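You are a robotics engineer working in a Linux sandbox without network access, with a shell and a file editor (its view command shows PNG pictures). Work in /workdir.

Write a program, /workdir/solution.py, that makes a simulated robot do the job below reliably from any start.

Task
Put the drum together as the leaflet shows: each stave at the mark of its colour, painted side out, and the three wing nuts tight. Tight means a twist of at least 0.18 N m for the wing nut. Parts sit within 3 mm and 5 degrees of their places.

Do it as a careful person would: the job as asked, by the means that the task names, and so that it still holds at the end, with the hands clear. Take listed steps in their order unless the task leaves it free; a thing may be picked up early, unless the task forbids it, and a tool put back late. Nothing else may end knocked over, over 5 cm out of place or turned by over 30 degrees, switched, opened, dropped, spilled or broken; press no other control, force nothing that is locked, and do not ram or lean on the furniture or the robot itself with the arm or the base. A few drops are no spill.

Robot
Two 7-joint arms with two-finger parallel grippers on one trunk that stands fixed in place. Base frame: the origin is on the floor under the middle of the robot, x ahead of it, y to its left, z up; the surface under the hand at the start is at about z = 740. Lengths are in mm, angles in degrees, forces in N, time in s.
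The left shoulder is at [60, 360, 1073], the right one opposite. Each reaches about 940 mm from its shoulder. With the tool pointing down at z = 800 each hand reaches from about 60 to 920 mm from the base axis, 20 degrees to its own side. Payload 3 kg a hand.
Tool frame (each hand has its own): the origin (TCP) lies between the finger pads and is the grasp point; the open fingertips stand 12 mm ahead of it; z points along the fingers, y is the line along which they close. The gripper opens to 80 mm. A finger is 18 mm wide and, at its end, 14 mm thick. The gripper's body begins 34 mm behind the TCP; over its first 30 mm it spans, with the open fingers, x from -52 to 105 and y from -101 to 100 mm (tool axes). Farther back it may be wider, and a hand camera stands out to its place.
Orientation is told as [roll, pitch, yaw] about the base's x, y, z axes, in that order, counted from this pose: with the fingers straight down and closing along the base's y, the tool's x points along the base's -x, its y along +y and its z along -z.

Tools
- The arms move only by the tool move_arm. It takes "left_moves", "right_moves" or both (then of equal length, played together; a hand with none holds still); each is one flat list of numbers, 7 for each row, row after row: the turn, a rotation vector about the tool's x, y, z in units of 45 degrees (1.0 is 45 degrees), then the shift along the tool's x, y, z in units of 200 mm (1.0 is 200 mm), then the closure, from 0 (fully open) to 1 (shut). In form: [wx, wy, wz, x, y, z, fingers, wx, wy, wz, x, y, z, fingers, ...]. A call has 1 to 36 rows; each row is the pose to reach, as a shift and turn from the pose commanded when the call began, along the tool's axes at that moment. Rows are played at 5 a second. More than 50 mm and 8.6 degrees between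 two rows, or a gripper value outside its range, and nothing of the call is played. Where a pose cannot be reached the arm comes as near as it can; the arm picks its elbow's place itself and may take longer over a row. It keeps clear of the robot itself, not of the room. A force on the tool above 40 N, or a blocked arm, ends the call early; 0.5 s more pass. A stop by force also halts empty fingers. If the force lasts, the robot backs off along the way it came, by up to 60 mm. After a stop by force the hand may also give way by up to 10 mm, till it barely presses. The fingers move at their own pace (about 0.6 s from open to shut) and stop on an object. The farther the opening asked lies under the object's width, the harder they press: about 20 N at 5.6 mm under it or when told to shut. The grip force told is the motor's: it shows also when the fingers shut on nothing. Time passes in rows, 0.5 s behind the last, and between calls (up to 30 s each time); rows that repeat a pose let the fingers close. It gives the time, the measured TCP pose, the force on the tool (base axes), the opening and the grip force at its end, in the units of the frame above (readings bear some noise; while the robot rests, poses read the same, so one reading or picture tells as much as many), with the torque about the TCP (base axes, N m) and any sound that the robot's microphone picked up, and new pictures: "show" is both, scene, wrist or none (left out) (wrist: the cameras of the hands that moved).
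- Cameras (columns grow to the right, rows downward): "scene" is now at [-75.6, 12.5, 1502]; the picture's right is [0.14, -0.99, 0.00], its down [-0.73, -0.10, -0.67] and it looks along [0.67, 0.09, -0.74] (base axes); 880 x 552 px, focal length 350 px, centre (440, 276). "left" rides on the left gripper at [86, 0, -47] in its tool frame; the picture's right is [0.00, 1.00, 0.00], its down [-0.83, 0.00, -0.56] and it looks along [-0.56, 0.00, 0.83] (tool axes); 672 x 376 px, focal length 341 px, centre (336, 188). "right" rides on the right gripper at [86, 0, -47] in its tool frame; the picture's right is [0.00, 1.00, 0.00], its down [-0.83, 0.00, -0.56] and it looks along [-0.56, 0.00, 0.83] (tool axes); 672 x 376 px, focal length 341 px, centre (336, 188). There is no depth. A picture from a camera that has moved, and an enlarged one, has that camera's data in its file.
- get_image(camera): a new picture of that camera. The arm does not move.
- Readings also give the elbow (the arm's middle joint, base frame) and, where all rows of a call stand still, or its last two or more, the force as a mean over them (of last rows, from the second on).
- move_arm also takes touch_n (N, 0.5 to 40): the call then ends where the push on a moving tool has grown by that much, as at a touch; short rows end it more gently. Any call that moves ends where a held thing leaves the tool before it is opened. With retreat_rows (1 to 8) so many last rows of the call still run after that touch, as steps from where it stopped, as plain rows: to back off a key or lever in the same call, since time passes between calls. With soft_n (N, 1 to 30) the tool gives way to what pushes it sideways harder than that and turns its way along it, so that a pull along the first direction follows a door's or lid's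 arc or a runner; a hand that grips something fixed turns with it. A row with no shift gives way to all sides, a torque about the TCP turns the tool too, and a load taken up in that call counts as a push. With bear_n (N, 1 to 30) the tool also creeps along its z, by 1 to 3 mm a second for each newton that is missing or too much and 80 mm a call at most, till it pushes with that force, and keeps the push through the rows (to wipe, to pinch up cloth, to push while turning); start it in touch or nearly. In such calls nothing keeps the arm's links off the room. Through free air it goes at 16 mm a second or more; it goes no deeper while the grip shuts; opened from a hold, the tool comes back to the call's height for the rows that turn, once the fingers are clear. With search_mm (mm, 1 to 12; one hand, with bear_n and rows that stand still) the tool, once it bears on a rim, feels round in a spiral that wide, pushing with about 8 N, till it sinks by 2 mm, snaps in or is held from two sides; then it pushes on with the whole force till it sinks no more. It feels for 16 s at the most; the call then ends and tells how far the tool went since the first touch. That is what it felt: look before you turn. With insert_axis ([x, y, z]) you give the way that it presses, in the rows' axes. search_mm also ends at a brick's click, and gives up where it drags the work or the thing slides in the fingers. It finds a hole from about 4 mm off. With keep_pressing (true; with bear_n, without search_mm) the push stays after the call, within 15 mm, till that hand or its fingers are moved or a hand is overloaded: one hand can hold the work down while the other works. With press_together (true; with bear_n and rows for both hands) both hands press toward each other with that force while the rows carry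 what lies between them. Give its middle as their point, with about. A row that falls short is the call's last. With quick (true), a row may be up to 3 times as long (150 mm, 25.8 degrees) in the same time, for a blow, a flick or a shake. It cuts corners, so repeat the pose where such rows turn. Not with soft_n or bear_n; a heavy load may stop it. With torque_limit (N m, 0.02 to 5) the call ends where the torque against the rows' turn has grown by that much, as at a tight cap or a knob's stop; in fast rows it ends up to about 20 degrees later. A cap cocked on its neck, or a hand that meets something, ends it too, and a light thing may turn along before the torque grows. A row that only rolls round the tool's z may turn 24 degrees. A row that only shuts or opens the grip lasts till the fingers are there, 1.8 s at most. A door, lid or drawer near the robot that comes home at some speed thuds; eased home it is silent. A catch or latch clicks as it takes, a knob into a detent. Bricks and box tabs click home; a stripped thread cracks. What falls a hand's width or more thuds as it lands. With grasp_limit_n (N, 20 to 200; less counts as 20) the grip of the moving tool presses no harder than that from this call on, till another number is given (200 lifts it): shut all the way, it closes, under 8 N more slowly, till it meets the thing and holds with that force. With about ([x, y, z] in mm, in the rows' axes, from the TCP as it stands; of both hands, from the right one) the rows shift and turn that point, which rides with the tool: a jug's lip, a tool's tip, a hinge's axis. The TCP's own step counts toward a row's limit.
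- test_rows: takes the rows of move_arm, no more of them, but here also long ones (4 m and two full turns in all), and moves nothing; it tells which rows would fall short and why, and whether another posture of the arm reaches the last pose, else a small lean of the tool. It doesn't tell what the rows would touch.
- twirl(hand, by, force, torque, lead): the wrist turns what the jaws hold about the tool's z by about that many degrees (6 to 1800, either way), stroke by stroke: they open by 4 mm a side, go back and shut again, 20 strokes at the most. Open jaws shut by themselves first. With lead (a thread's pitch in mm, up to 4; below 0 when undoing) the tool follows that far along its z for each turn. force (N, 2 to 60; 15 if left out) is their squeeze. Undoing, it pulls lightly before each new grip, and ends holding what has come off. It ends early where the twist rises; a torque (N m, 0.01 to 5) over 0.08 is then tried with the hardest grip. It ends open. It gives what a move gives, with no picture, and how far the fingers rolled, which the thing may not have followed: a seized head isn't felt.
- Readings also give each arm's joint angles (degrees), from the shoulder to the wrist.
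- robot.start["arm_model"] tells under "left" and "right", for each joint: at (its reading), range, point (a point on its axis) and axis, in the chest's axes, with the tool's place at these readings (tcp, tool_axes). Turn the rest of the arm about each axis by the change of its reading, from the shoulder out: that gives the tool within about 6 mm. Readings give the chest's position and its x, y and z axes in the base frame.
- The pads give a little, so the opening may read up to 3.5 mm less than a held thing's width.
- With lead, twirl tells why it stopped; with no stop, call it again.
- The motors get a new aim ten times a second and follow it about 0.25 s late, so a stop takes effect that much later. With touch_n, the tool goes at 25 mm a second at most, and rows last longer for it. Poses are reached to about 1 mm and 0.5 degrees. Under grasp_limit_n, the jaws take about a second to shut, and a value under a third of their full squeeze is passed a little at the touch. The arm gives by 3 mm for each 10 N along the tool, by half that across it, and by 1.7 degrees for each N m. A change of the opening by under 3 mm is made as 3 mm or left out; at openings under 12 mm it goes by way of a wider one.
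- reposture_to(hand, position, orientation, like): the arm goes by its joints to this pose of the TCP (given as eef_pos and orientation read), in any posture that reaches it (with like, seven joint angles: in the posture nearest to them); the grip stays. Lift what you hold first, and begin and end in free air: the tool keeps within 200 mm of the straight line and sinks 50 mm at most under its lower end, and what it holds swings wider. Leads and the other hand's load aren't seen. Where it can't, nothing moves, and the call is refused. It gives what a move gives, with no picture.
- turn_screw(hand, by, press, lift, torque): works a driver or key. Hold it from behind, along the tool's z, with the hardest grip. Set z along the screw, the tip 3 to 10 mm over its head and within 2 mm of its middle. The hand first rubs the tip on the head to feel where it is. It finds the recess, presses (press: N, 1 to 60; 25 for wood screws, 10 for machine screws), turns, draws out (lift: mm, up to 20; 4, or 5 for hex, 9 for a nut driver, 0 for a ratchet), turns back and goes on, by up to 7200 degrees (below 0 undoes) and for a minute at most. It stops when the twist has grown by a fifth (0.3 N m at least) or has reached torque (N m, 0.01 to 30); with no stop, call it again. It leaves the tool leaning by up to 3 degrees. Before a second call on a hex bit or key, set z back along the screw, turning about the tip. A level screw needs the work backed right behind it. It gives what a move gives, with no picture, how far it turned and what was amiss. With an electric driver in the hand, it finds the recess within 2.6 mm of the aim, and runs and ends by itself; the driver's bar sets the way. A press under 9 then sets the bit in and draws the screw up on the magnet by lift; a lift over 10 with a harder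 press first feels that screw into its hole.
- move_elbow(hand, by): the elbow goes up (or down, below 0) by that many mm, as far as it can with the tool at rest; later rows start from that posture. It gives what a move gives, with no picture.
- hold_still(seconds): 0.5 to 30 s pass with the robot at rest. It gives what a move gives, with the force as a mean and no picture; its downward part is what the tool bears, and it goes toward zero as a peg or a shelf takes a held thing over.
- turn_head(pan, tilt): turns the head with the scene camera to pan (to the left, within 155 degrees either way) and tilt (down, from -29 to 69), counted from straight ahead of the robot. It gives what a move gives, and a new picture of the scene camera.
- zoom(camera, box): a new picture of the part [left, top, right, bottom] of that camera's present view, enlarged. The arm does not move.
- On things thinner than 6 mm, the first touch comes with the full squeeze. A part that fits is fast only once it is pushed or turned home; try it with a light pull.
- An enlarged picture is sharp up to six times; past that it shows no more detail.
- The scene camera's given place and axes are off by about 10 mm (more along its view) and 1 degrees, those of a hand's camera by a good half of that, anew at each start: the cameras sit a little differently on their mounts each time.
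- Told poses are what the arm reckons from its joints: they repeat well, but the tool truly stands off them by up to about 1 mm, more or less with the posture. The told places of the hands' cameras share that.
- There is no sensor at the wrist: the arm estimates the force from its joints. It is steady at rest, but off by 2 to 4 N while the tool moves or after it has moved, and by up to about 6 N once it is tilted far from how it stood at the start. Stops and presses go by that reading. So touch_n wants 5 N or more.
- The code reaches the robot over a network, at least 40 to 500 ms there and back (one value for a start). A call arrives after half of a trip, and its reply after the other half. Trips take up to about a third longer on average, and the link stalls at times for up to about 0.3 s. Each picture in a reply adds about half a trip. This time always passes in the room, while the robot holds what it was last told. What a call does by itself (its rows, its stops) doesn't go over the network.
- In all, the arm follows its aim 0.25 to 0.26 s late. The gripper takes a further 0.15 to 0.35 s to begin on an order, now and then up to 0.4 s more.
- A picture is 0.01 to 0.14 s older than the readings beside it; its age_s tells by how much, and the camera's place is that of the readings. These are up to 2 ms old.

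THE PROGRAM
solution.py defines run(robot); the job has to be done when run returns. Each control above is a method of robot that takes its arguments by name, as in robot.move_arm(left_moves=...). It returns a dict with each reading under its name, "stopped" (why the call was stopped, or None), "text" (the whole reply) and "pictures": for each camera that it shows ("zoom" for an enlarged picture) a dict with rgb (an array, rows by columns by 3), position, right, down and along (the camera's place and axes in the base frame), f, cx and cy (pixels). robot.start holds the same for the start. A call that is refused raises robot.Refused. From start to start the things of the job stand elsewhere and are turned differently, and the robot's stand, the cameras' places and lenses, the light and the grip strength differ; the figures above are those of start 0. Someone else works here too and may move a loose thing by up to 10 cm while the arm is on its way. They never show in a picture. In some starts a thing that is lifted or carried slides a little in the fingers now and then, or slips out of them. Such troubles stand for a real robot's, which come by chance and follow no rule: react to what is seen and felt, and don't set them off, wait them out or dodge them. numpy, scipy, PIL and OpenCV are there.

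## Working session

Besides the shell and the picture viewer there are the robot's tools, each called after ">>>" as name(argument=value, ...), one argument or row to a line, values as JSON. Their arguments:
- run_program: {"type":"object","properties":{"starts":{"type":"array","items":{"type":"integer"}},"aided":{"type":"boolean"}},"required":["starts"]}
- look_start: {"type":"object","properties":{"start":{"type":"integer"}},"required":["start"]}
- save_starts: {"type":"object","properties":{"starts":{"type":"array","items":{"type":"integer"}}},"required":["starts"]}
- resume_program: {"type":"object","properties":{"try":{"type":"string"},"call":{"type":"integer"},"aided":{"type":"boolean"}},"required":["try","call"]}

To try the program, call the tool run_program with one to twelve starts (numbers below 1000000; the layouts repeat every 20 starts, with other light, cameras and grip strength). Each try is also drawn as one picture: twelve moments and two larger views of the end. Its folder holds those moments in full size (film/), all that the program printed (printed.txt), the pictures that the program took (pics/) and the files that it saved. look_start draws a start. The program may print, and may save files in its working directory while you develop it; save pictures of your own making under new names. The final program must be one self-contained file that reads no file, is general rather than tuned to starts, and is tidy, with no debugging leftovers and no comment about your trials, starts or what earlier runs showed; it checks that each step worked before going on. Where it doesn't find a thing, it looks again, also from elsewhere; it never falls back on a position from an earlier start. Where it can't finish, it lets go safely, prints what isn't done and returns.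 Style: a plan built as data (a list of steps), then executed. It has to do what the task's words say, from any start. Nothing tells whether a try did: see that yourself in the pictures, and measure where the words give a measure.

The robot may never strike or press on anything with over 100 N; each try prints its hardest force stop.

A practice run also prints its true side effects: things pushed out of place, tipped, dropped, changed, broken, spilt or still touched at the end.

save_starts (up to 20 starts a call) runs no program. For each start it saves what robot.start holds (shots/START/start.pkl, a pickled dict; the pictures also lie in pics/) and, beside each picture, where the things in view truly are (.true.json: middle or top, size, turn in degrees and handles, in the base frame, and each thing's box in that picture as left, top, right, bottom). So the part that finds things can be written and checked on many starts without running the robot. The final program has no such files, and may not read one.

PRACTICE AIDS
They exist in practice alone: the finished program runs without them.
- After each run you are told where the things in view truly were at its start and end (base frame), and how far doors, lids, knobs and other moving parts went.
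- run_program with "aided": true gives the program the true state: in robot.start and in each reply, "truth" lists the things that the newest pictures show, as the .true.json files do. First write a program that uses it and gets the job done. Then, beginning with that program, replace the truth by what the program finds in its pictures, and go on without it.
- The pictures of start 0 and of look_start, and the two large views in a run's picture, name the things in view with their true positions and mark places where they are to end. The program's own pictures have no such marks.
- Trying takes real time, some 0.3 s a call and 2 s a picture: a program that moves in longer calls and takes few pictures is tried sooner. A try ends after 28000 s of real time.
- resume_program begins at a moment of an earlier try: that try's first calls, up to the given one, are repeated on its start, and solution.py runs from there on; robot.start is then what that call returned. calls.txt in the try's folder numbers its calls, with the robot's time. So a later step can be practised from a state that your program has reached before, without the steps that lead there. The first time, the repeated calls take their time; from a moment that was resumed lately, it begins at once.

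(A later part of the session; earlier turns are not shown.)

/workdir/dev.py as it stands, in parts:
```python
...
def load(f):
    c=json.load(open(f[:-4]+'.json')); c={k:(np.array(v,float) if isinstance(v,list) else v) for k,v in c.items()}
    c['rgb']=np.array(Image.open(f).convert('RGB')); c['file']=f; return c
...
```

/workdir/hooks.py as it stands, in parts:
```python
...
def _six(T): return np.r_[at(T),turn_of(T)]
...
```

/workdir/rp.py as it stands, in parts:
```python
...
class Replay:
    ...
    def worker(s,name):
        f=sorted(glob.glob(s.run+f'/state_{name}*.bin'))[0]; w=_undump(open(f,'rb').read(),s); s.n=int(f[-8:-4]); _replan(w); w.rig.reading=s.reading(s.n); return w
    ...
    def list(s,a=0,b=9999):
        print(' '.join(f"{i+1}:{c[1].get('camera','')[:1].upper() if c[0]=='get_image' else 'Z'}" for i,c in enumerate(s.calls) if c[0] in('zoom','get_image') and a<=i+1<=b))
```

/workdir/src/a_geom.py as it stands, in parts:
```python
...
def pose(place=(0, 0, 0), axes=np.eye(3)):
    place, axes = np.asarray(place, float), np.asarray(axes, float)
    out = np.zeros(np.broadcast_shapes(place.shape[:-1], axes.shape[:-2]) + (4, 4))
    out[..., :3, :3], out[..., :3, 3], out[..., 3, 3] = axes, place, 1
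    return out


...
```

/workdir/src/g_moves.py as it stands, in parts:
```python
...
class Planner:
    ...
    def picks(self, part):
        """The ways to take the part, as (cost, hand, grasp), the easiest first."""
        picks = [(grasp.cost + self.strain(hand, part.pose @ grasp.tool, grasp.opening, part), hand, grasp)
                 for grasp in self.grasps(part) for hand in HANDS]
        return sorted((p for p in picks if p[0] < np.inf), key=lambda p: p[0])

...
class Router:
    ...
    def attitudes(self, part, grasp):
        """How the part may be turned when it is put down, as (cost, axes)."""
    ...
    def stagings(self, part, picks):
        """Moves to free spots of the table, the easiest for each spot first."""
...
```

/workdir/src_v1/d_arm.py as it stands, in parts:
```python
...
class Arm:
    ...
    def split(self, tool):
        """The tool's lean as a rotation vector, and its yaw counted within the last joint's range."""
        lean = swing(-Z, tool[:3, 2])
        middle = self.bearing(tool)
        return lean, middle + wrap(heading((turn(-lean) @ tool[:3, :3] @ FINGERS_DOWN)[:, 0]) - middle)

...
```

```bash
cd /workdir && cat src/h_work.py; cat build.py hooks.py rp.py t4.py
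```

```text
# ---------------------------------------------------------------- the work

SNUG, TIGHT = 0.45, 0.36
NUT_SEAT, NUT_START = 191.0, 196.0
ANY_WAY = span(180, 15)[1:]


class Step:
    """One line of the plan: an action of the worker's, and for a part its seat, a pose in the base's frame.

    entry is how far above the seat the part first meets what takes it, above how far it is held to be
    aimed, and short how far it may be let go. turns are the turns about its axis that leave it
    the same, and lean is how far the tool may lean meanwhile.
    """

    def __init__(self, action, kind, seat=None, entry=0.0, above=50.0, short=0.0, turns=(0,), lean=20.0, colour=None):
        self.action, self.kind, self.colour = action, kind, colour
        self.seat, self.entry, self.above, self.short, self.turns, self.lean = seat, entry, above, short, turns, lean
        self.part, self.done = None, False

    @property
    def name(self):
        return f"{self.colour} {self.kind}" if self.colour else self.kind


def make_plan(marks):
    """The leaflet's steps, in its order. marks are the colours at the base's nine slots."""
    slots = [spin(Z, 20 + 40 * k - 90) @ shift(0, SLOT_RADIUS + 0.15, BASE_HEIGHT + STAVE_LENGTH) for k in range(9)]
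    rods = [polar(ROD_RADIUS, 120 * k) for k in range(3)]
    return [
        *(Step("place", "stave", slot, entry=TENON, above=154, lean=42, colour=colour)
          for colour in ("red", "white", "blue") for slot, mark in zip(slots, marks) if mark == colour),
        Step("place", "ring", shift(z=140), entry=6.4, above=34, turns=ANY_WAY),
        Step("place", "head", shift(z=154), entry=7, above=34, turns=ANY_WAY),
        Step("place", "hoop", shift(z=163), entry=24, above=50, short=6, turns=(0, 120, 240)),
        *(Step("place", "buffer", pose(rod + 179 * Z), entry=21, above=46, turns=ANY_WAY, lean=28) for rod in rods),
        *(Step("place", "nut", pose(rod + NUT_START * Z), entry=4, above=30, turns=ANY_WAY, lean=3) for rod in rods),
        Step("tighten", "nuts"),
    ]


class Worker:
    def __init__(self, robot):
        self.rig = Rig(robot)
        self.bench = Bench(self.rig)
        self.planner = Planner(self.rig, self.bench)
        self.router = Router(self.planner)
        self.plan = []

    # ---- looking

    def prepare(self):
        """Finds the base, sets the three cameras right on it, finds the parts and makes the plan."""
        rig, bench = self.rig, self.bench
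        for hand in HANDS:
            start = rig.tool(hand)
            rig.move(hand, raised(start, max(1100 - start[2, 3], 0)), self.planner.parking(hand), step=45)
        wide, overview = rig.look_wide(), bench.overview()
        if find_base(overview, bench.base) < SHOWS["base"]:
            raise Trouble("the base is not in sight")
        seen_base = bench.base.pose
        bench.base.pose = level(raised(seen_base, TABLE - seen_base[2, 3]))
        for hand in "right", "left":
            self.planner.call_up(hand)
            target, views = at(bench.base.pose) + BASE_HEIGHT * Z, []
            for yaw, aside, opening in (-45, -90, 80), (-20, 110, 30), (45, 90, 55), (20, -110, 15):
                axes = downward(heading(target - rig.arms[hand].points[0]) + yaw)
                rig.move(hand, pose(target - axes @ apply(CAMERA, [aside, 0, 345]), axes), opening=opening)
                views.append(rig.look(hand))
            bench.calibrate(hand, views)
        bench.take_stock(wide, overview, seen_base)
        self.plan = make_plan(bench.marks)

    def look_round(self, spot):
        """Pictures of a spot from two sides, by the nearer hand."""
        rig, views = self.rig, []
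        hand = min(HANDS, key=lambda h: norm(rig.arms[h].points[0] - spot))
        self.planner.call_up(hand)
        for yaw in -65, 65:
            axes = downward(heading(spot - rig.arms[hand].points[0]) + yaw)
            tool = pose(spot - axes @ apply(CAMERA, (self.bench.floor + 350 - spot[2]) * Z), axes)
            self.planner.travel(hand, self.planner.drawn_in(rig.arms[hand], tool), 80)
            views.append(rig.look(hand))
        return views

    def survey(self):
        """Looks at all things anew, and seeks those that are not where they were."""
        bench = self.bench
        for hand in HANDS:
            self.planner.park(hand)
        view = bench.overview()
        bench.track_base(view)
        for spot in [middle_of(p) for p in bench.parts if not p.known][:1]:
            spot[2] = bench.floor + 30
            self.look_round(spot)
            self.look_round(at(bench.base.pose) + 30 * Z)
        raise SystemExit

    def sight(self, hand, part):
        """Measures the base and the held part in one pair of pictures."""
        rig, bench = self.rig, self.bench
        load = apply(rig.where(part), part.shape.cloud)
        close, scene = rig.look(hand), rig.look_at(np.concatenate([bench.drum_outline(), load]))
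        bench.track_base(scene, close)
        bench.track_held([close, scene], part)

    # ---- taking and leaving

    def pick(self, move):
        """Takes the part. Tells whether it was where the move was planned for."""
        rig, bench, planner = self.rig, self.bench, self.planner
        hand, part, planned = move.hand, move.part, move.part.pose
        planner.call_up(hand)
        planner.travel(hand, backed(planned @ move.grasp.tool, 38), move.grasp.opening)
        if not bench.relocate(rig.look(hand), part) or displacement(part, planned) > 7:
            return False
        grasp = min(planner.grasps(part), key=lambda g: np.abs((g.tool - move.grasp.tool)[:3] * [30, 30, 30, 1]).sum())
        tool = part.pose @ grasp.tool
        rig.move(hand, backed(tool, 26))
        if rig.feel_way(hand, tool, 4) > 2.5:
            rig.move(hand, backed(tool, 38))
            raise Trouble(f"something is in the way of the fingers at the {part.name}")
        if grasp.flush:
            rig.feel_way(hand, raised(tool, -4), 1, 5)
        if abs(rig.set_fingers(hand, 0) - grasp.width) > 3:
            rig.set_fingers(hand, grasp.opening)
            rig.move(hand, backed(tool, 38))
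            raise Trouble(f"the fingers missed the {part.name}")
        self.take(hand, part, grasp)
        rig.move(hand, raised(rig.tool(hand), 24), step=6)
        return True

    def take(self, hand, part, grasp):
        self.rig.take(hand, part)
        part.pose = shift(y=-(part.pose @ grasp.tool)[1, 3]) @ part.pose

    def let_go(self, hand, opening):
        self.rig.release(hand)
        self.rig.set_fingers(hand, opening)
        self.rig.move(hand, backed(self.rig.tool(hand), 38), step=12)

    def put_down(self, hand, part, goal, opening):
        rig = self.rig
        self.planner.travel(hand, raised(goal @ inv(part.pose), 25))
        self.bench.track_held([rig.look(hand)], part)
        rig.feel_way(hand, raised(goal @ inv(part.pose), 7), 4)
        rig.feel_way(hand, raised(goal @ inv(part.pose), -3), 1, 5)
        rig.move(hand, raised(rig.tool(hand), 1))
        self.let_go(hand, opening)
        part.pose = self.router.settled(part, goal)

    def hand_over(self, giver, part, grasp):
        rig, bench, taker = self.rig, self.bench, other(giver)
        self.planner.travel(giver, self.router.meeting(giver, inv(part.pose)) @ inv(part.pose))
        bench.track_held([rig.look(giver)], part)
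        rig.move(taker, backed(rig.where(part) @ grasp.tool, 150), backed(rig.where(part) @ grasp.tool, 38), opening=grasp.opening)
        bench.track_held([rig.look(taker)], part)
        tool = rig.where(part) @ grasp.tool
        if rig.feel_way(taker, tool, 4) > 3 or abs(rig.set_fingers(taker, 0) - grasp.width) > 3:
            rig.set_fingers(taker, grasp.opening)
            rig.move(taker, backed(tool, 150))
            raise Trouble(f"the {taker} hand missed the {part.name}")
        rig.release(giver)
        self.take(taker, part, grasp)
        rig.set_fingers(giver, 66)
        rig.move(giver, backed(rig.tool(giver), 120), step=15)
        self.planner.park(giver)

    # ---- the steps

    def insert(self, hand, part, step, seat):
        """Brings the held part over its seat and lowers it in, trying round about where it meets an edge."""
        rig, bench = self.rig, self.bench
        outward = seat[:3, 1] * 6 if step.kind == "stave" else np.zeros(3)

        def aim(rise, aside=np.zeros(3)):
            return raised(bench.base.pose @ pose(aside) @ seat @ inv(part.pose), rise)

        self.planner.travel(hand, aim(step.above, outward))
        self.sight(hand, part)
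        rig.move(hand, aim(step.above - 8, outward))
        points = part.shape.cloud[abs(part.shape.cloud[:, 2] - part.shape.cloud[:, 2].min()) < 1]
        for nudge in [(0, 0), (0, 0), *polar(0.9, [0, 180, 90, 270])[:, :2], *polar(1.7, span(180, 45)[1:])[:, :2]]:
            if rig.feel_way(hand, aim(step.entry + 9, outward), 5) > 4:
                raise Trouble(f"the {part.name} met something on its way down")
            self.sight(hand, part)
            aside = seat[:3, :2] @ nudge
            rig.settle(hand, aim(step.entry + 3, aside), apply(part.pose, points))
            rig.feel_way(hand, raised(rig.tool(hand), -7), 1)
            proud = (rig.tool(hand) - aim(0))[2, 3]
            if proud < step.entry - 2:
                rig.feel_way(hand, raised(rig.tool(hand), -proud - 4), 2, 9)
                proud = (rig.tool(hand) - aim(0))[2, 3]
            if proud < min(step.short + 3, step.entry - 2):
                return
            rig.move(hand, raised(rig.tool(hand), step.entry + 8 - proud), step=6)
        raise Trouble(f"the {part.name} does not go in")

    def place(self, step):
        """Brings a part for the step one move nearer to its seat."""
        rig, bench = self.rig, self.bench
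        loose = [p for p in bench.parts if p.name == step.name and p.known and not p.placed]
        if not loose:
            raise Trouble(f"the {step.name} is not to be found")
        move = self.router.first_move(step, loose)
        hand, part, grasp, seat = move.hand, move.part, move.grasp, inv(bench.base.pose) @ move.goal
        if not self.pick(move):
            return
        if not move.seats:
            return self.put_down(hand, part, move.goal, grasp.opening)
        if move.second:
            self.hand_over(hand, part, move.second)
            hand, grasp = other(hand), move.second
        self.insert(hand, part, step, seat)
        if step.kind == "nut":
            self.start_nut(hand, part)
        else:
            self.let_go(hand, grasp.width + 10)
            part.pose = bench.base.pose @ seat
        step.part, part.placed = part, True
        if not bench.seated([rig.look(hand)], part):
            raise Trouble(f"the {part.name} does not sit right")
        step.done = True

    def start_nut(self, hand, nut):
        """Turns the nut, which sits on the rod's tip, onto the thread and down till it nearly meets the buffer."""
        rig = self.rig
        rig.roll(hand, 250, 12, bear_n=5)
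        rig.release(hand).placed = True
        nut.pose = level(nut.pose)
        rig.set_fingers(hand, WINGS_OPEN)
        left = 360 * (nut.pose[2, 3] - self.bench.floor - NUT_SEAT - 0.7) / PITCH
        for _ in range(3):
            left -= self.wind(hand, nut, left, 12, SNUG)[0]
        rig.move(hand, backed(rig.tool(hand), 38), step=12)

    def wind(self, hand, nut, by, each, torque):
        """Turns the nut between the open fingers, stroke by stroke. Returns the turn and whether the torque ended it."""
        rig, arm = self.rig, self.rig.arms[hand]
        turned, stopped = 0, False
        while turned < by - 15 and not stopped:
            if arm.wrist(rig.tool(hand)) < -30:
                rig.roll(hand, -180, 20)
            rig.move(hand, pose(at(nut.pose) + WING_HEIGHT * Z, downward(arm.split(rig.tool(hand))[1])))
            if abs(rig.set_fingers(hand, 0) - WING_SPAN) > 3:
                rig.set_fingers(hand, WINGS_OPEN)
                raise Trouble("the fingers missed the nut's wings")
            stroke, stopped = rig.roll(hand, min(by - turned, 150 + arm.wrist(rig.tool(hand)), 180), each, torque_limit=torque)
            nut.pose = raised(nut.pose, -PITCH * stroke / 360) @ spin(Z, -stroke)
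            turned += stroke
            rig.set_fingers(hand, WINGS_OPEN)
        return turned, stopped

    def reach_nut(self, nut):
        """Brings the open fingers of the handier hand round the wings of a nut on its rod. Returns that hand."""
        rig, bench, planner = self.rig, self.bench, self.planner
        tools = [level(nut.pose) @ spin(Z, a) @ pose(WING_HEIGHT * Z, FINGERS_DOWN) for a in (0, 180)]
        _, hand, tool = min(((planner.strain(hand, tool, WINGS_OPEN, nut) + planner.parked(hand), hand, tool)
                             for hand in HANDS for tool in tools if rig.arms[hand].wrist(tool) > -30), key=lambda w: w[0])
        grasp = inv(nut.pose) @ tool
        planner.call_up(hand)
        planner.travel(hand, backed(tool, 38), WINGS_OPEN)
        close = rig.look(hand)
        bench.track_base(rig.look_at(bench.drum_outline()), close)
        if not bench.seated([close], nut) or rig.feel_way(hand, nut.pose @ grasp, 4) > 3:
            raise Trouble("a nut does not sit right")
        return hand

    def tighten(self, step):
        """Goes round the nuts, half a turn at a time so that the hoop stays level, till none gives any more."""
        firm = 0
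        for nut in [s.part for s in self.plan if s.kind == "nut"] * 10:
            hand = self.reach_nut(nut)
            turned, stopped = self.wind(hand, nut, 180, 3, TIGHT)
            self.rig.move(hand, backed(self.rig.tool(hand), 38), step=12)
            firm = firm + 1 if stopped and turned < 20 else 0
            if firm == 3:
                step.done = True
                return
        raise Trouble("the nuts do not get tight")

    def do(self, step):
        for _ in range(8):
            getattr(self, step.action)(step)
            if step.done:
                return
        raise Trouble(f"the {step.name} does not get to its place")

    def carry_out(self):
        for _ in range(12):
            try:
                for step in self.plan:
                    if not step.done:
                        self.do(step)
                for hand in HANDS:
                    self.planner.park(hand)
                return
            except Trouble as trouble:
                print(trouble)
                self.survey()


def run(robot):
    worker = Worker(robot)
    worker.prepare()
    worker.carry_out()
"""build.py [final] | [stop=N] [state=file] [patch=file]"""
import sys,glob,base64
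A=dict(a.split('=',1) if '=' in a else (a,1) for a in sys.argv[1:])
s=''.join(open(f).read() for f in sorted(glob.glob('/workdir/src/*.py')))
if 'final' not in A:
    st=base64.b64encode(open(A['state'],'rb').read()).decode() if 'state' in A else ''
    s+=f"\nFIRST={int(A['state'][-8:-4]) if 'state' in A else 0}\nSTOP={A.get('stop',99)}\nSTATE={st!r}\nPATCH={open(A['patch']).read() if 'patch' in A else ''!r}\n"+open('/workdir/hooks.py').read()
open('/workdir/solution.py','w').write(s); compile(s,'solution.py','exec'); print(len(s.split('\n')),'lines')


# ======== development hooks
import pickle as _pk, zlib as _z, time as _t, traceback as _tb, base64 as _b64, io as _io
np.set_printoptions(precision=2,suppress=True,linewidth=200)
_LOG=open('log.txt','w') if not globals().get('OFFLINE') else __import__('sys').stdout
np.set_printoptions(legacy='1.25')
def say(*a): print(*a,file=_LOG,flush=True)
def _six(T): return np.r_[at(T),turn_of(T)]
def _strip(o):
    if isinstance(o,dict): return {k:(('crc',_z.crc32(np.ascontiguousarray(v).tobytes())) if k=='rgb' else _strip(v)) for k,v in o.items()}
    return o
class _Rec:
    def __init__(s,robot): s.robot=robot; s.start=robot.start; s.Refused=robot.Refused; s.n=FIRST; s.f=open('calls.pkl','wb'); _pk.dump(dict(_strip(robot.start),first=FIRST),s.f)
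    def __getattr__(s,name):
        def call(**k):
            s.n+=1
            try: r=getattr(s.robot,name)(**k)
            except s.robot.Refused as e:
                _pk.dump((name,k,str(e)),s.f); s.f.flush(); say('#',s.n,name,'REFUSED',e); raise
            _pk.dump((name,k,_strip(r)),s.f); s.f.flush()
            if name=='move_arm':
                h='left' if 'left_moves' in k else 'right'
                ex=[x for x in r['text'].split('\n') if not any(q in x for q in('clock','_eef_pos','_orientation','_contact_f','_moment','_gripper_','_joint an','_elbow','chest ','head pan','joints allow'))]
                say('  #',s.n,h[0],len(k[h+'_moves'])//7,{a:b for a,b in k.items() if 'moves' not in a} or '','t',r['clock'],r[h+'_eef_pos'],r[h+'_orientation'],'F',r[h+'_contact_force'],'M',r[h+'_moment'],'w',r[h+'_gripper_width'],r[h+'_gripper_force'],ex or '')
            return r
        return call
_SHAPES={k:v for k,v in globals().items() if isinstance(v,Shape)}
_CLS={k:v for k,v in globals().items() if isinstance(v,type)}
class _P(_pk.Pickler):
    def persistent_id(s,o):
        if isinstance(o,Shape):
            for k,v in _SHAPES.items():
                if v is o: return 'S'+k
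        if isinstance(o,type) and _CLS.get(o.__name__) is o and o.__name__ not in('cKDTree','Rotation'): return 'C'+o.__name__
        if hasattr(o,'Refused') and not isinstance(o,type): return 'R'
def _dump(w):
    w.bench.crowd=(None,None,None); w.rig.wide=dict(w.rig.wide); rgb=w.rig.wide['rgb']; w.rig.wide['rgb']=np.shape(rgb)
    rd=w.rig.reading; w.rig.reading={k:v for k,v in rd.items() if k not in('pictures','truth')}
    f=_io.BytesIO(); _P(f).dump(w); w.rig.wide['rgb']=rgb; return _z.compress(f.getvalue())
def _undump(data,robot):
    class U(_pk.Unpickler):
        def persistent_load(s,k): return robot if k=='R' else (_SHAPES if k[0]=='S' else _CLS)[k[1:]]
    w=U(_io.BytesIO(_z.decompress(data))).load(); w.rig.wide['rgb']=np.zeros(w.rig.wide['rgb'],np.uint8); return w
def _wrap(cls,name,after=None,before=None):
    f=getattr(cls,name)
    def g(s,*a,**k):
        pre=before(s,*a,**k) if before else None; t=_t.process_time()
        r=f(s,*a,**k)
        if after: say(' ',name,*after(s,r,pre,*a,**k),'(%.1fs)'%(_t.process_time()-t))
        return r
    setattr(cls,name,g)
def _before_do(s,step):
    i=s.plan.index(step); n=getattr(s.rig.robot,'n',0); say('== step',i,step.name,'call',n,'t',s.rig.reading['clock'])
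    if not globals().get('OFFLINE'): open('state_%02d_%04d.bin'%(i,n),'wb').write(_dump(s))
    if i>=STOP: raise SystemExit
_wrap(Worker,'do',before=_before_do)
_wrap(Router,'first_move',lambda s,r,p,*a:(r.part.name,_six(r.part.pose).round(),round(r.cost,2),r.hand,'grasp',_six(r.grasp.tool@spin(Y,180)).round(),'seat' if r.seats else ('stage',_six(r.goal).round().tolist()),'PASS' if r.second else ''))
_wrap(Bench,'calibrate',lambda s,r,p,h,v:(h,_six(s.rig.mounts[h].pose),'base',_six(s.base.pose),[round(support([x],s.base,[]),2) for x in v],[round(support([x],x.fingers[HANDS.index(h)],[]),2) for x in v]))
_wrap(Bench,'take_stock',lambda s,r,p,*a:(_six(s.rig.mounts['scene'].pose),s.marks,[(b.name,at(b.pose).round().tolist()) for b in s.bodies if b.kind!='stave']))
_wrap(Bench,'find_missing',lambda s,r,p,*a:([(b.name,_six(b.pose).round().tolist() if b.known else None) for b in p],),lambda s,*a:[b for b in s.parts if not b.known])
_wrap(Bench,'track_base',lambda s,r,p,sc,cl=None:(_six(s.base.pose),'sup',[round(support([v],s.base,s.bodies),2) for v in(sc,cl) if v],'scene off',_six(inv(pose(middle_of(s.base)))@sc.pose@inv(sc.told@s.rig.mounts['scene'].pose)@pose(middle_of(s.base)))))
_wrap(Bench,'track_held',lambda s,r,p,v,part:(round(r,2),[round(support([x],part,s.bodies),2) for x in v],'moved',_six(part.pose@inv(p))),lambda s,v,part:part.pose)
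_wrap(Bench,'spot',lambda s,r,p,v,part,*a:(part.name,round(r[0],2),'at',at(r[1]),'moved',at(r[1])-at(p),turn_of(r[1]@inv(p))),lambda s,v,part,*a:part.pose)
_wrap(Worker,'wind',lambda s,r,p,h,nut,*a:(h,a,r,_six(nut.pose)))
_T=Trouble.__init__
def _ti(s,*a): _T(s,*a); say('!! TROUBLE',*a)
Trouble.__init__=_ti
_run=run
def _replan(w):
    w.plan+=make_plan(w.bench.marks)[len(w.plan):]; w.router=Router(w.planner)
    for a,b in zip(w.plan,make_plan(w.bench.marks)): a.__dict__={**b.__dict__,**{k:v for k,v in a.__dict__.items() if k in('part','done')}}
    for a in w.plan:
        if a.done and a.kind not in('nut','tighten'): a.part.pose[2,3]=w.bench.floor+a.seat[2,3]
def run(robot):
    rec=_Rec(robot)
    try:
        if STATE:
            w=_undump(_b64.b64decode(STATE),rec); w.rig.reading=robot.start; w.router=Router(w.planner); _replan(w); exec(PATCH,globals(),{'w':w}); w.carry_out()
        else: _run(rec)
    except SystemExit: pass
    except Exception: say(_tb.format_exc()); print(_tb.format_exc()[-120:])
    say('cpu',_t.process_time())
"""offline replay: from rp import *; R=Replay(run); w=R.worker(step) ..."""
OFFLINE=True; STOP=99; STATE=''; PATCH=''
exec(open('/workdir/dv.py').read())
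exec(open('/workdir/hooks.py').read())
import zlib
class End(Exception): pass
class Replay:
    class Refused(Exception): pass
    def __init__(s,run):
        s.run=run if run.startswith('/') else '/workdir/runs/'+run; s.calls=[]
        with open(s.run+'/calls.pkl','rb') as f:
            s._start=pickle.load(f)
            while True:
                try: s.calls.append(pickle.load(f))
                except Exception: break
        s.files=sorted(glob.glob(s.run+'/pics/*.png')); s.crc={}; s.n=0; s.i=0
        c=s.run+'/crc.pkl'
        if os.path.exists(c): s.crc=pickle.load(open(c,'rb'))
        else:
            for f in s.files: s.crc[zlib.crc32(np.ascontiguousarray(np.array(Image.open(f).convert('RGB'))).tobytes())]=f
            pickle.dump(s.crc,open(c,'wb'))
        s.start=s.fill(s._start); s.n=s._start.get('first',0); s.calls=[('none',{},s._start)]*s.n+s.calls
    def fill(s,o):
        if isinstance(o,dict): return {k:((np.array(Image.open(s.crc[v[1]]).convert('RGB')) if v[1] in s.crc else np.zeros((552,880,3),np.uint8)) if k=='rgb' else s.fill(v)) for k,v in o.items()}
        return o
    def __getattr__(s,name):
        if name.startswith('_'): raise AttributeError(name)
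        def call(**k):
            if s.n>=len(s.calls): raise End('no more calls')
            nm,kk,r=s.calls[s.n]
            if nm!=name: raise End(f'call {s.n+1} differs: {nm} vs {name}')
            s.n+=1
            if isinstance(r,str): raise s.Refused(r)
            return s.fill(r)
        return call
    def states(s): return sorted(os.path.basename(f) for f in glob.glob(s.run+'/state_*.bin'))
    def worker(s,name):
        f=sorted(glob.glob(s.run+f'/state_{name}*.bin'))[0]; w=_undump(open(f,'rb').read(),s); s.n=int(f[-8:-4]); _replan(w); w.rig.reading=s.reading(s.n); return w
    def reading(s,n):
        while n>0 and (isinstance(s.calls[n-1][2],str) or 'left_eef_pos' not in s.calls[n-1][2]): n-=1
        return s.calls[n-1][2] if n else s.start
    def view(s,w,n):
        """the picture of call n, with the worker's mounts"""
        nm,k,r=s.calls[n-1]; w.rig.reading=s.reading(n); r=s.fill(r); cam=list(r['pictures'])[0]
        return w.rig.view(r['pictures'][cam],'scene' if cam=='zoom' else cam)
    def mosaic(s,w,n):
        """the overview whose first tile is call n"""
        tiles=[]; m=n
        while m<=len(s.calls) and s.calls[m-1][0]=='zoom' and abs(np.diff(s.calls[m-1][1]['box'][::2])[0]-220)<1e-6: tiles.append(s.calls[m-1]); m+=1
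        ys=sorted({t[1]['box'][1] for t in tiles}); rows=[[s.fill(t[2])['pictures']['zoom'] for t in tiles if t[1]['box'][1]==y] for y in ys]
        w.rig.reading=s.reading(n)
        return w.rig.view(dict(rows[0][0],rgb=np.vstack([np.hstack([t['rgb'] for t in r]) for r in rows])),'scene')
    def list(s,a=0,b=9999):
        print(' '.join(f"{i+1}:{c[1].get('camera','')[:1].upper() if c[0]=='get_image' else 'Z'}" for i,c in enumerate(s.calls) if c[0] in('zoom','get_image') and a<=i+1<=b))
from rp import *
R=Replay('027_start1'); w=R.worker('16'); b=w.bench
for n in [x for x in b.parts if x.kind=='nut' and not x.placed]:
    for st in w.plan[16:18]: w.router.first_move(st,[n])
    p0=n.pose
    for yaw in range(0,360,60):
        for xy,roll in ((720,-290),19),((900,-190),0):
            n.pose=pose([*xy,0])@resting(NUT,turn(yaw*Z)@turn(90*Y)@turn(roll*Z),b.floor)
            try: w.router.first_move(w.plan[16],[n])
            except Trouble: pass
    break
```

```bash
cd /workdir && cat > t4.py <<'EOF'
from rp import *
import time
R=Replay('027_start1'); w=R.worker('16'); b=w.bench; P=w.planner
for n in [x for x in b.parts if x.kind=='nut' and not x.placed]:
    print('nut',_six(n.pose), n.pose[:3,:3].round(2).tolist())
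    pk=P.picks(n)
    for c,h,g in pk[:20]:
        T=n.pose@g.tool
        print('  ',round(c,2),h,g.opening,'lean',w.rig.arms[h].split(T),[ (round(a,1)) for a,_ in w.router.attitudes(n,g)])
    t=time.time()
    ms=list(itertools.islice(w.router.stagings(n,pk),8)); print(time.time()-t)
    for m in ms: print('   st',round(m.cost,2),m.hand,_six(m.goal))
EOF
python t4.py
```

```text
Traceback (most recent call last):
  File "/workdir/t4.py", line 5, in <module>
    print('nut',_six(n.pose), n.pose[:3,:3].round(2).tolist())
                ^^^^
NameError: name '_six' is not defined. Did you mean: 'six'?
```

```bash
cd /workdir && cat dv.py && sed -i 's/_six(/six(/g' t4.py && python t4.py
```

```text
import json, glob, time, pickle, sys, os
from PIL import Image
for _f in sorted(glob.glob('/workdir/src/*.py')): exec(compile(open(_f).read(),_f,'exec'))
import dev
from dev import load, save, mosaic_of
np.set_printoptions(precision=2,suppress=True,linewidth=170)
def overlay(v,bodies,others=(),s=2,crop=True,col=(0,255,0),pad=25,maxw=1000,fingers=False):
    pts=[]
    for b in list(bodies)+(v.fingers if fingers else []):
        e=v.showing(b,list(others)+list(bodies)); pts.append(v.project(apply(v.carrier(b)@b.pose,e[:,0])))
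    pts=np.concatenate(pts); lo=np.zeros(2,int); hi=v.size
    if crop and len(pts): lo=np.maximum(pts.min(0)-pad,0).astype(int); hi=np.minimum(pts.max(0)+pad,v.size).astype(int)
    s=maxw/max(hi[0]-lo[0],(hi[1]-lo[1])*1.2)
    im=cv2.resize(v.rgb[lo[1]:hi[1],lo[0]:hi[0]],None,fx=s,fy=s,interpolation=cv2.INTER_CUBIC)
    im=(255*(im/255.)**.75).astype(np.uint8)
    for u in pts: cv2.circle(im,tuple(np.round(((u-lo)*s-.5)*16).astype(int).tolist()),18,col,-1,cv2.LINE_AA,4)
    return im
def mount(e):
    m=Mount(); m.pose=pose(e[:3],turn(e[3:6])); return m
def six(T): return np.r_[at(T),turn_of(T)]
NOM=pose([86,0,-47.2],np.column_stack([[0,1,0],[-.8274,0,-.5616],[-.5616,0,.8274]]))
def hview(f,m,w=None):
    c=load(f); v=View(c,m); h='left' if 'left' in f else 'right'
    return View(c,m,{h:v.told@inv(NOM)},{h:w} if w is not None else None)
def tune(make,P,data,refit=None,reaches=(2,1.5,1,.7,.7,.7)):
    """data: list of (view, body, others); make(**P)->shape"""
    keys=list(P)
    for reach in reaches:
        sh=make(**P)
        for v,b,o in data: b.shape=sh
        if refit: refit()
        D=[]
        for k in keys:
            s2=make(**{**P,k:P[k]+1e-4}); D.append((s2.edges[:,0]-sh.edges[:,0])/1e-4)
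        D=np.stack(D,1); idx={tuple(e[:2].ravel().round(6)):i for i,e in enumerate(sh.edges)}
        A=[];B=[];W=[]
        for v,b,o in data:
            e=v.showing(b,o)
            if not len(e): continue
            ii=[idx[tuple(x[:2].ravel().round(6))] for x in e]
            px,ac,off,w,wd=edge_candidates(v,b,e,reach)
            F=v.carrier(b)@b.pose
            J=np.stack([((v.project(apply(F,e[:,0]+1e-3*D[ii,k]))-px)*ac).sum(1)/1e-3 for k in range(len(keys))],1)
            sh_=w*np.exp(-.5*(off/(wd[:,None]*.45))**2); sh_/=sh_.sum(1,keepdims=True)+.15
            A.append(J); W.append(sh_.sum(1)); B.append((sh_*off).sum(1))
        A=np.concatenate(A);W=np.concatenate(W);B=np.concatenate(B)
        N=A.T@(A*W[:,None])+np.eye(len(keys))*.5
        d=np.linalg.solve(N,A.T@B)
        for k,x in zip(keys,d): P[k]+=x
    print({k:round(float(x),2) for k,x in P.items()}); print('last',d.round(2))
    return P
RUNS=sorted(glob.glob('/workdir/runs/015_start*')+glob.glob('/workdir/runs/016_start*'),key=lambda r:int(r.split('start')[1]))
def truths(s):
    T={}
    for f in glob.glob(f'/workdir/shots/{s%20}/pics/*.true.json'):
        for t in json.load(open(f))['things']: T[(t['name'],tuple(t['centre']))]=t
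    return list(T.values())
nut [ 720.74 -286.4   748.52  -17.43   88.16   17.3 ] [[0.01, -0.38, 0.93], [0.0, 0.93, 0.38], [-1.0, -0.0, 0.01]]
   0.05 right 54.0 lean (array([ 0., -0.,  0.]), 22.17223807338538) [0.0, 0.4, 0.8, 4]
   0.17 right 54.0 lean (array([ 3.4 , -8.33,  0.  ]), 22.172238073385387) [0.0, 0.4, 0.8, 4]
   0.25 right 54.0 lean (array([-3.4 ,  8.33,  0.  ]), 22.172238073385373) [0.0, 0.4, 0.8, 4]
   0.83 right 54.0 lean (array([  9.06, -22.23,   0.  ]), 22.17223807338538) [0.0, 0.4, 0.8, 4]
   1.77 right 42 lean (array([ 8.33,  3.4 , -0.  ]), 112.17223807338539) [4]
   1.79 right 42 lean (array([22.23,  9.06, -0.  ]), 112.17223807338539) [4]
   1.86 right 54.0 lean (array([-9.06, 22.23,  0.  ]), 22.17223807338538) [0.0, 0.4, 0.8, 4]
   1.86 right 42 lean (array([22.23,  9.06, -0.  ]), -67.82776192661461) [4]
   1.93 right 54.0 lean (array([ 3.4 , -8.33,  0.  ]), 202.1722380733854) [0.8, 0.4, 0.0, 4]
   2.03 right 42 lean (array([ 0., -0.,  0.]), 112.1722380733854) [4]
   2.03 right 54.0 lean (array([ 0., -0.,  0.]), 202.17223807338533) [0.8, 0.4, 0.0, 4]
   2.11 right 42 lean (array([ 8.33,  3.4 , -0.  ]), -67.82776192661458) [4]
   2.4 right 42 lean (array([ 0., -0.,  0.]), -67.8277619266146) [4]
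   2.64 right 42 lean (array([41.67, 16.98, -0.  ]), -67.8277619266146) [4]
1.253154993057251
   st 4.18 right [411.5  -83.32 748.61 -51.98  77.98  52.24]
   st 4.19 right [ 423.32  -78.5   748.61 -114.07   22.82  115.16]
   st 4.2 right [406.64 -78.41 748.61 -17.43  88.16  17.3 ]
   st 4.29 right [418.41 -83.36 748.61 -84.81  56.81  85.48]
   st 4.17 right [ 456.5  -138.32  748.61  -51.98   77.98   52.24]
   st 4.19 right [ 451.64 -133.41  748.61  -17.43   88.16   17.3 ]
   st 4.37 right [ 463.41 -138.36  748.61  -84.81   56.81   85.48]
   st 4.52 right [ 468.32 -133.5   748.61 -114.07   22.82  115.16]
nut [ 600.72 -273.83  748.76 -126.45    2.31  125.83] [[0.0, -0.04, -1.0], [0.0, -1.0, 0.04], [-1.0, -0.0, -0.0]]
   0.05 right 54.0 lean (array([ 0., -0.,  0.]), -2.1742486913261203) [0.9, 0.4, 0.0, 4]
   0.18 right 54.0 lean (array([ 0.34,  8.99, -0.  ]), -2.1742486913261203) [0.9, 0.4, 0.0, 4]
   0.19 right 54.0 lean (array([-0.34, -8.99,  0.  ]), -2.174248691326106) [0.9, 0.4, 0.0, 4]
   0.44 right 54.0 lean (array([ 0.91, 23.98, -0.  ]), -2.174248691326106) [0.9, 0.4, 0.0, 4]
   0.48 right 54.0 lean (array([ 0., -0.,  0.]), 177.8257513086739) [0.0, 0.4, 0.9, 4]
   0.62 right 54.0 lean (array([-0.34, -8.99,  0.  ]), 177.8257513086739) [0.0, 0.4, 0.9, 4]
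   0.65 right 54.0 lean (array([ 0.34,  8.99, -0.  ]), 177.82575130867386) [0.0, 0.4, 0.9, 4]
   0.83 right 54.0 lean (array([ -0.91, -23.98,   0.  ]), -2.174248691326113) [0.9, 0.4, 0.0, 4]
   0.85 right 54.0 lean (array([ -0.91, -23.98,   0.  ]), 177.8257513086739) [0.0, 0.4, 0.9, 4]
   1.04 right 42 lean (array([ 0., -0.,  0.]), 87.82575130867392) [4]
   1.17 right 42 lean (array([-8.99,  0.34,  0.  ]), 87.82575130867392) [4]
   1.18 right 42 lean (array([ 8.99, -0.34,  0.  ]), 87.82575130867389) [4]
   1.27 right 54.0 lean (array([ 0.91, 23.98, -0.  ]), 177.82575130867392) [0.0, 0.4, 0.9, 4]
   1.31 left 54.0 lean (array([ -0.91, -23.98,   0.  ]), -182.17424869132614) [0.0, 0.4, 0.9, 4]
   1.36 right 54.0 lean (array([ 1.71, 44.97, -0.  ]), -2.1742486913261203) [0.9, 0.4, 0.0, 4]
   1.42 right 42 lean (array([-23.98,   0.91,   0.  ]), 87.82575130867392) [4]
   1.76 right 42 lean (array([23.98, -0.91,  0.  ]), 87.82575130867392) [4]
   1.77 left 54.0 lean (array([ -1.71, -44.97,   0.  ]), -182.1742486913261) [0.0, 0.4, 0.9, 4]
   1.77 left 54.0 lean (array([ -0.91, -23.98,   0.  ]), -2.1742486913261416) [0.9, 0.4, 0.0, 4]
   1.95 right 42 lean (array([ 0., -0.,  0.]), -92.17424869132611) [4]
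1.7042646408081055
   st 2.22 right [412.28 -72.07 743.84  10.8   24.78 -46.41]
   st 2.29 right [411.01 -74.85 743.84   0.48  26.27  -2.22]
   st 3.03 right [417.72 -77.93 743.84 -30.34  13.22 129.9 ]
   st 3.92 right [415.15 -71.01 743.84  21.09  20.33 -90.48]
   st 2.35 right [ 456.01 -129.85  743.84    0.48   26.27   -2.22]
   st 2.39 right [ 457.28 -127.07  743.84   10.8    24.78  -46.41]
   st 2.52 right [ 462.72 -132.93  743.84  -30.34   13.22  129.9 ]
   st 3.23 right [ 459.85 -133.99  743.84  -20.12   20.87   86.07]
```

```bash
cd /workdir && python - <<'EOF'
import pickle
s=pickle.load(open('shots/0/start.pkl','rb'))
print(s['arm_model']['right']['range'], s['arm_model']['left']['range'])
EOF
python build.py state=runs/024_start1/state_15_0430.bin
```

```text
[[-164.0, 164.0], [-99.0, 99.0], [-164.0, 164.0], [6.0, 174.0], [-164.0, 164.0], [-33.0, 179.0], [-209.0, 119.0]] [[-164.0, 164.0], [-99.0, 99.0], [-164.0, 164.0], [6.0, 174.0], [-164.0, 164.0], [-33.0, 179.0], [-209.0, 119.0]]
1881 lines
```

>>> resume_program(
  try="runs/024_start1",
  call=430,
)

```text
start 1: the program ran to its end; ended at 1210 s after 264 calls; force stops 0; side effects: none; picture: runs/028_start1/film.png
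truly, at the start (base frame, mm): drum base middle [598.0, 55.0, 840.0], turned -90.0 degrees; red stave middle [635.0, 384.0, 814.0], turned -92.0 degrees; white stave middle [678.0, 305.0, 814.0], turned -92.0 degrees; blue stave middle [721.0, 225.0, 814.0], turned -92.0 degrees; red stave middle [675.0, 227.0, 814.0], turned -92.0 degrees; white stave middle [727.0, 381.0, 814.0], turned -92.0 degrees; blue stave middle [632.0, 306.0, 814.0], turned -92.0 degrees; red stave middle [724.0, 303.0, 814.0], turned -92.0 degrees; white stave middle [629.0, 228.0, 814.0], turned -92.0 degrees; blue stave middle [681.0, 383.0, 814.0], turned -92.0 degrees; bearing ring middle [477.0, -169.0, 750.0], turned 93.0 degrees; drum head middle [675.0, -150.0, 751.0], turned -90.0 degrees; tension hoop middle [483.0, 324.0, 748.0], turned -90.0 degrees; buffer middle [482.0, -291.0, 746.0], turned -161.0 degrees; buffer middle [401.0, -306.0, 746.0], turned -173.0 degrees; buffer middle [523.0, -333.0, 746.0], turned 19.0 degrees
truly, at the end (base frame, mm): drum base middle [596.0, 53.0, 840.0], turned -92.0 degrees; white stave middle [531.0, 15.0, 820.0], turned -52.0 degrees; blue stave middle [535.0, 97.0, 820.0], turned -133.0 degrees; blue stave middle [569.0, -9.0, 820.0], turned -13.0 degrees; red stave middle [518.0, 56.0, 820.0], turned -92.0 degrees; white stave middle [574.0, 118.0, 820.0], turned -173.0 degrees; bearing ring middle [581.0, 53.0, 890.0], turned 40.0 degrees; drum head middle [581.0, 53.0, 905.0], turned -99.0 degrees; tension hoop middle [576.0, 65.0, 911.0], turned 28.0 degrees; buffer middle [530.0, -30.0, 925.0], turned -150.0 degrees; buffer middle [681.0, 49.0, 925.0], turned -135.0 degrees; buffer middle [536.0, 141.0, 925.0], turned 143.0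 degrees; wing nut middle [537.0, 141.0, 944.0], turned 45.0 degrees; wing nut middle [681.0, 49.0, 944.0], turned 176.0 degrees; wing nut middle [529.0, -30.0, 944.0], turned -87.0 degrees; red lunch pot middle [446.0, 670.0, 767.0], turned -90.0 degrees
the nut does not sit right
```

```bash
cd /workdir; cat lg.py; python lg.py 028_start1 430 700 170 -q | head -150
```

```text
"""lg.py run from_step [to_step] [-q: no moves] [width]"""
import sys,re
a=[x for x in sys.argv[1:] if x[0]!='-']; run=a[0]; lo=int(a[1]) if len(a)>1 else -1; hi=int(a[2]) if len(a)>2 else 99; W=int(a[3]) if len(a)>3 else 200
cur=-1
for l in open(f'/workdir/runs/{run}/log.txt'):
    m=re.match(r'== step (\d+)',l)
    if m: cur=int(m.group(1))
    if lo<=cur<=hi:
        if l.startswith('  #'):
            if '-q' in sys.argv: continue
            l=re.sub(r"'(left|right)_mean force: \[[^\]]*\]',? ?",'',l).replace('[]','')
            l=re.sub(r"stopped in row (\d+) \(\w+ hand\): the force on the tool changed by as much as was asked[^\"']*",r'TOUCH@\1',l)
            l=l.replace("'touch_n': ",'T').replace(', ',' ')
            if '-m' not in sys.argv: l=re.sub(r' M \[[^\]]*\]','',l)
        l=re.sub(r'\s+',' ',l).replace('[ ','[').replace(' ]',']')
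        print(l.strip()[:W])
```

```bash
cd /workdir && python lg.py 028_start1 15 99 170 -q | head -150
```

```text
== step 15 nut call 430 t 667.6
first_move nut [673. -303. 740. 1. -1. 32.] 0.75 right grasp [0. 0. 19. -1. 1. 0.] seat (0.6s)
spot nut 0.8 at [671.96 -301.29 739.65] moved [-0.55 1.59 -0.27] [-0.87 0.17 0.02] (0.1s)
track_base [583.73 54.73 740.07 0.04 0.02 -0.28] sup [0.66, 0.62] scene off [-1.45 0.11 0.31 0.05 0.03 0.4] (0.4s)
track_held 0.73 [0.8, 0.52] moved [0.59 -0.07 -0.44 0.67 0.37 0.13] (0.4s)
track_base [583.99 55.18 740.01 -0.01 -0.01 -0.41] sup [0.65, 0.65] scene off [-1.14 0.59 0.11 0.03 0.02 0.29] (0.4s)
track_held 0.75 [0.8, 0.55] moved [-0. -0.04 0.04 -0.13 -0.12 -0.01] (0.4s)
wind right (1477.3396019662805, 12, 0.45) (1477.5973051479027, False) [682.88 54.19 931.74 0. 0. -93.03] (0.2s)
wind right (-0.25770318162221884, 12, 0.45) (0, False) [682.88 54.19 931.74 0. 0. -93.03] (0.0s)
wind right (-0.25770318162221884, 12, 0.45) (0, False) [682.88 54.19 931.74 0. 0. -93.03] (0.0s)
spot nut 0.72 at [683.76 53.63 931.55] moved [0.88 -0.56 -0.19] [-0.01 -0.11 0.14] (0.1s)
== step 16 nut call 499 t 799.9
first_move nut [601. -274. 749. -126. 2. 126.] 2.22 right grasp [-7. -0. 17. 98. 0. -151.] ('stage', [412.0, -72.0, 744.0, 11.0, 25.0, -46.0]) (10.4s)
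spot nut 0.69 at [600.39 -272.42 748.45] moved [-0.32 1.42 -0.31] [-0.14 -0.04 -0.28] (0.1s)
track_held 0.84 [0.75] moved [-0.22 -0.2 0.3 -0.22 0.48 0.64] (0.2s)
first_move nut [415. -75. 740. 0. 0. -47.] 0.76 left grasp [0. 0. 19. -0. -0. -0.] seat (1.0s)
spot nut 0.77 at [412.75 -70.47 740.19] moved [-2.25 4.53 0.15] [-0.17 -0.3 -1.89] (0.1s)
track_base [586.09 54.69 739.95 0.03 0. -0.78] sup [0.68, 0.59] scene off [-0.49 0.81 0.31 0.04 0.03 0.46] (0.4s)
track_held 0.79 [0.84, 0.61] moved [1.12 -0.53 0.29 -0.47 0.18 -0.61] (0.4s)
track_base [585.77 54.35 739.87 0.01 -0.01 -1.37] sup [0.67, 0.61] scene off [-0.67 0.57 0.13 0.03 0.01 -0.01] (0.4s)
track_held 0.8 [0.86, 0.61] moved [-0.33 -0.08 -0.09 0.02 -0.15 0.21] (0.4s)
wind left (1637.3906628092373, 12, 0.45) (1637.196637721598, False) [538.18 144.05 931.74 -0. 0. -43.94] (0.2s)
wind left (0.1940250876391474, 12, 0.45) (0, False) [538.18 144.05 931.74 -0. 0. -43.94] (0.0s)
wind left (0.1940250876391474, 12, 0.45) (0, False) [538.18 144.05 931.74 -0. 0. -43.94] (0.0s)
spot nut 0.78 at [539.12 143.58 931.56] moved [0.94 -0.47 -0.18] [-0.11 -0.18 -0.48] (0.2s)
== step 17 nut call 585 t 979.8
first_move nut [721. -286. 749. -17. 88. 17.] 4.18 right grasp [-4. -0. 18. 0. -89. 0.] ('stage', [411.0, -83.0, 749.0, -52.0, 78.0, 52.0]) (11.4s)
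spot nut 0.71 at [720.67 -284.32 748.26] moved [-0.07 2.08 -0.26] [-0.34 0.27 0.15] (0.1s)
track_held 0.8 [0.71] moved [0.38 0.05 0.11 -1.23 0.21 -0.87] (0.2s)
first_move nut [411. -83. 749. -52. 78. 52.] 3.06 left grasp [-6. -0. 15. 116. 0. -137.] ('stage', [413.0, -79.0, 744.0, -15.0, 22.0, 66.0]) (2.1s)
spot nut 0.29 at [408.47 -82.64 748.64] moved [-3.03 0.68 0.02] [-3.08 -2.23 -7.66] (0.1s)
first_move nut [409. -83. 749. -62. 68. 36.] 3.04 left grasp [-5. -2. 15. 107. 18. -125.] ('stage', [413.0, -79.0, 744.0, -18.0, 20.0, 46.0]) (2.1s)
spot nut 0.77 at [408.94 -83.41 748.6] moved [-0.21 -0.41 -0.02] [0.1 0.18 -0.33] (0.2s)
track_held 0.88 [0.79] moved [0.38 0.5 0.4 0.03 0.26 0.28] (0.2s)
first_move nut [415. -75. 740. -0. 0. 47.] 0.52 right grasp [0. 0. 19. -0. -0. -0.] seat (0.7s)
spot nut 0.83 at [411.91 -79.85 739.66] moved [-3.09 -4.85 -0.38] [0.33 0.04 0.32] (0.1s)
track_base [585.56 57.12 740.01 -0.01 -0. -2.] sup [0.7, 0.38] scene off [-0.12 0.89 -0.04 0.03 0.01 0.08] (0.3s)
track_held 0.76 [0.79, 0.55] moved [0.8 0.01 -0.84 -0.27 0.78 -0.06] (0.4s)
track_base [585.83 57.3 739.95 -0.02 -0. -2.15] sup [0.69, 0.35] scene off [0.15 1.06 -0.1 0.03 -0.01 -0.06] (0.3s)
track_held 0.76 [0.82, 0.54] moved [0.41 0.1 0.24 0.28 0.15 0.31] (0.4s)
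wind right (1560.7860748685362, 12, 0.45) (1560.9038654220747, False) [530.99 -25.63 931.74 -0. 0. -177.98] (0.2s)
wind right (-0.11779055353849799, 12, 0.45) (0, False) [530.99 -25.63 931.74 -0. 0. -177.98] (0.0s)
wind right (-0.11779055353849799, 12, 0.45) (0, False) [530.99 -25.63 931.74 -0. 0. -177.98] (0.0s)
spot nut 0.78 at [529.66 -29.78 931.34] moved [-1.33 -4.15 -0.4] [-0.02 -0.02 0.94] (0.2s)
!! TROUBLE the nut does not sit right
track_base [583.29 52.36 739.95 -0.02 -0. -2.65] sup [0.74] scene off [-0. 0. 0. -0. 0. 0.] (1.8s)
cpu 43.112466496
```

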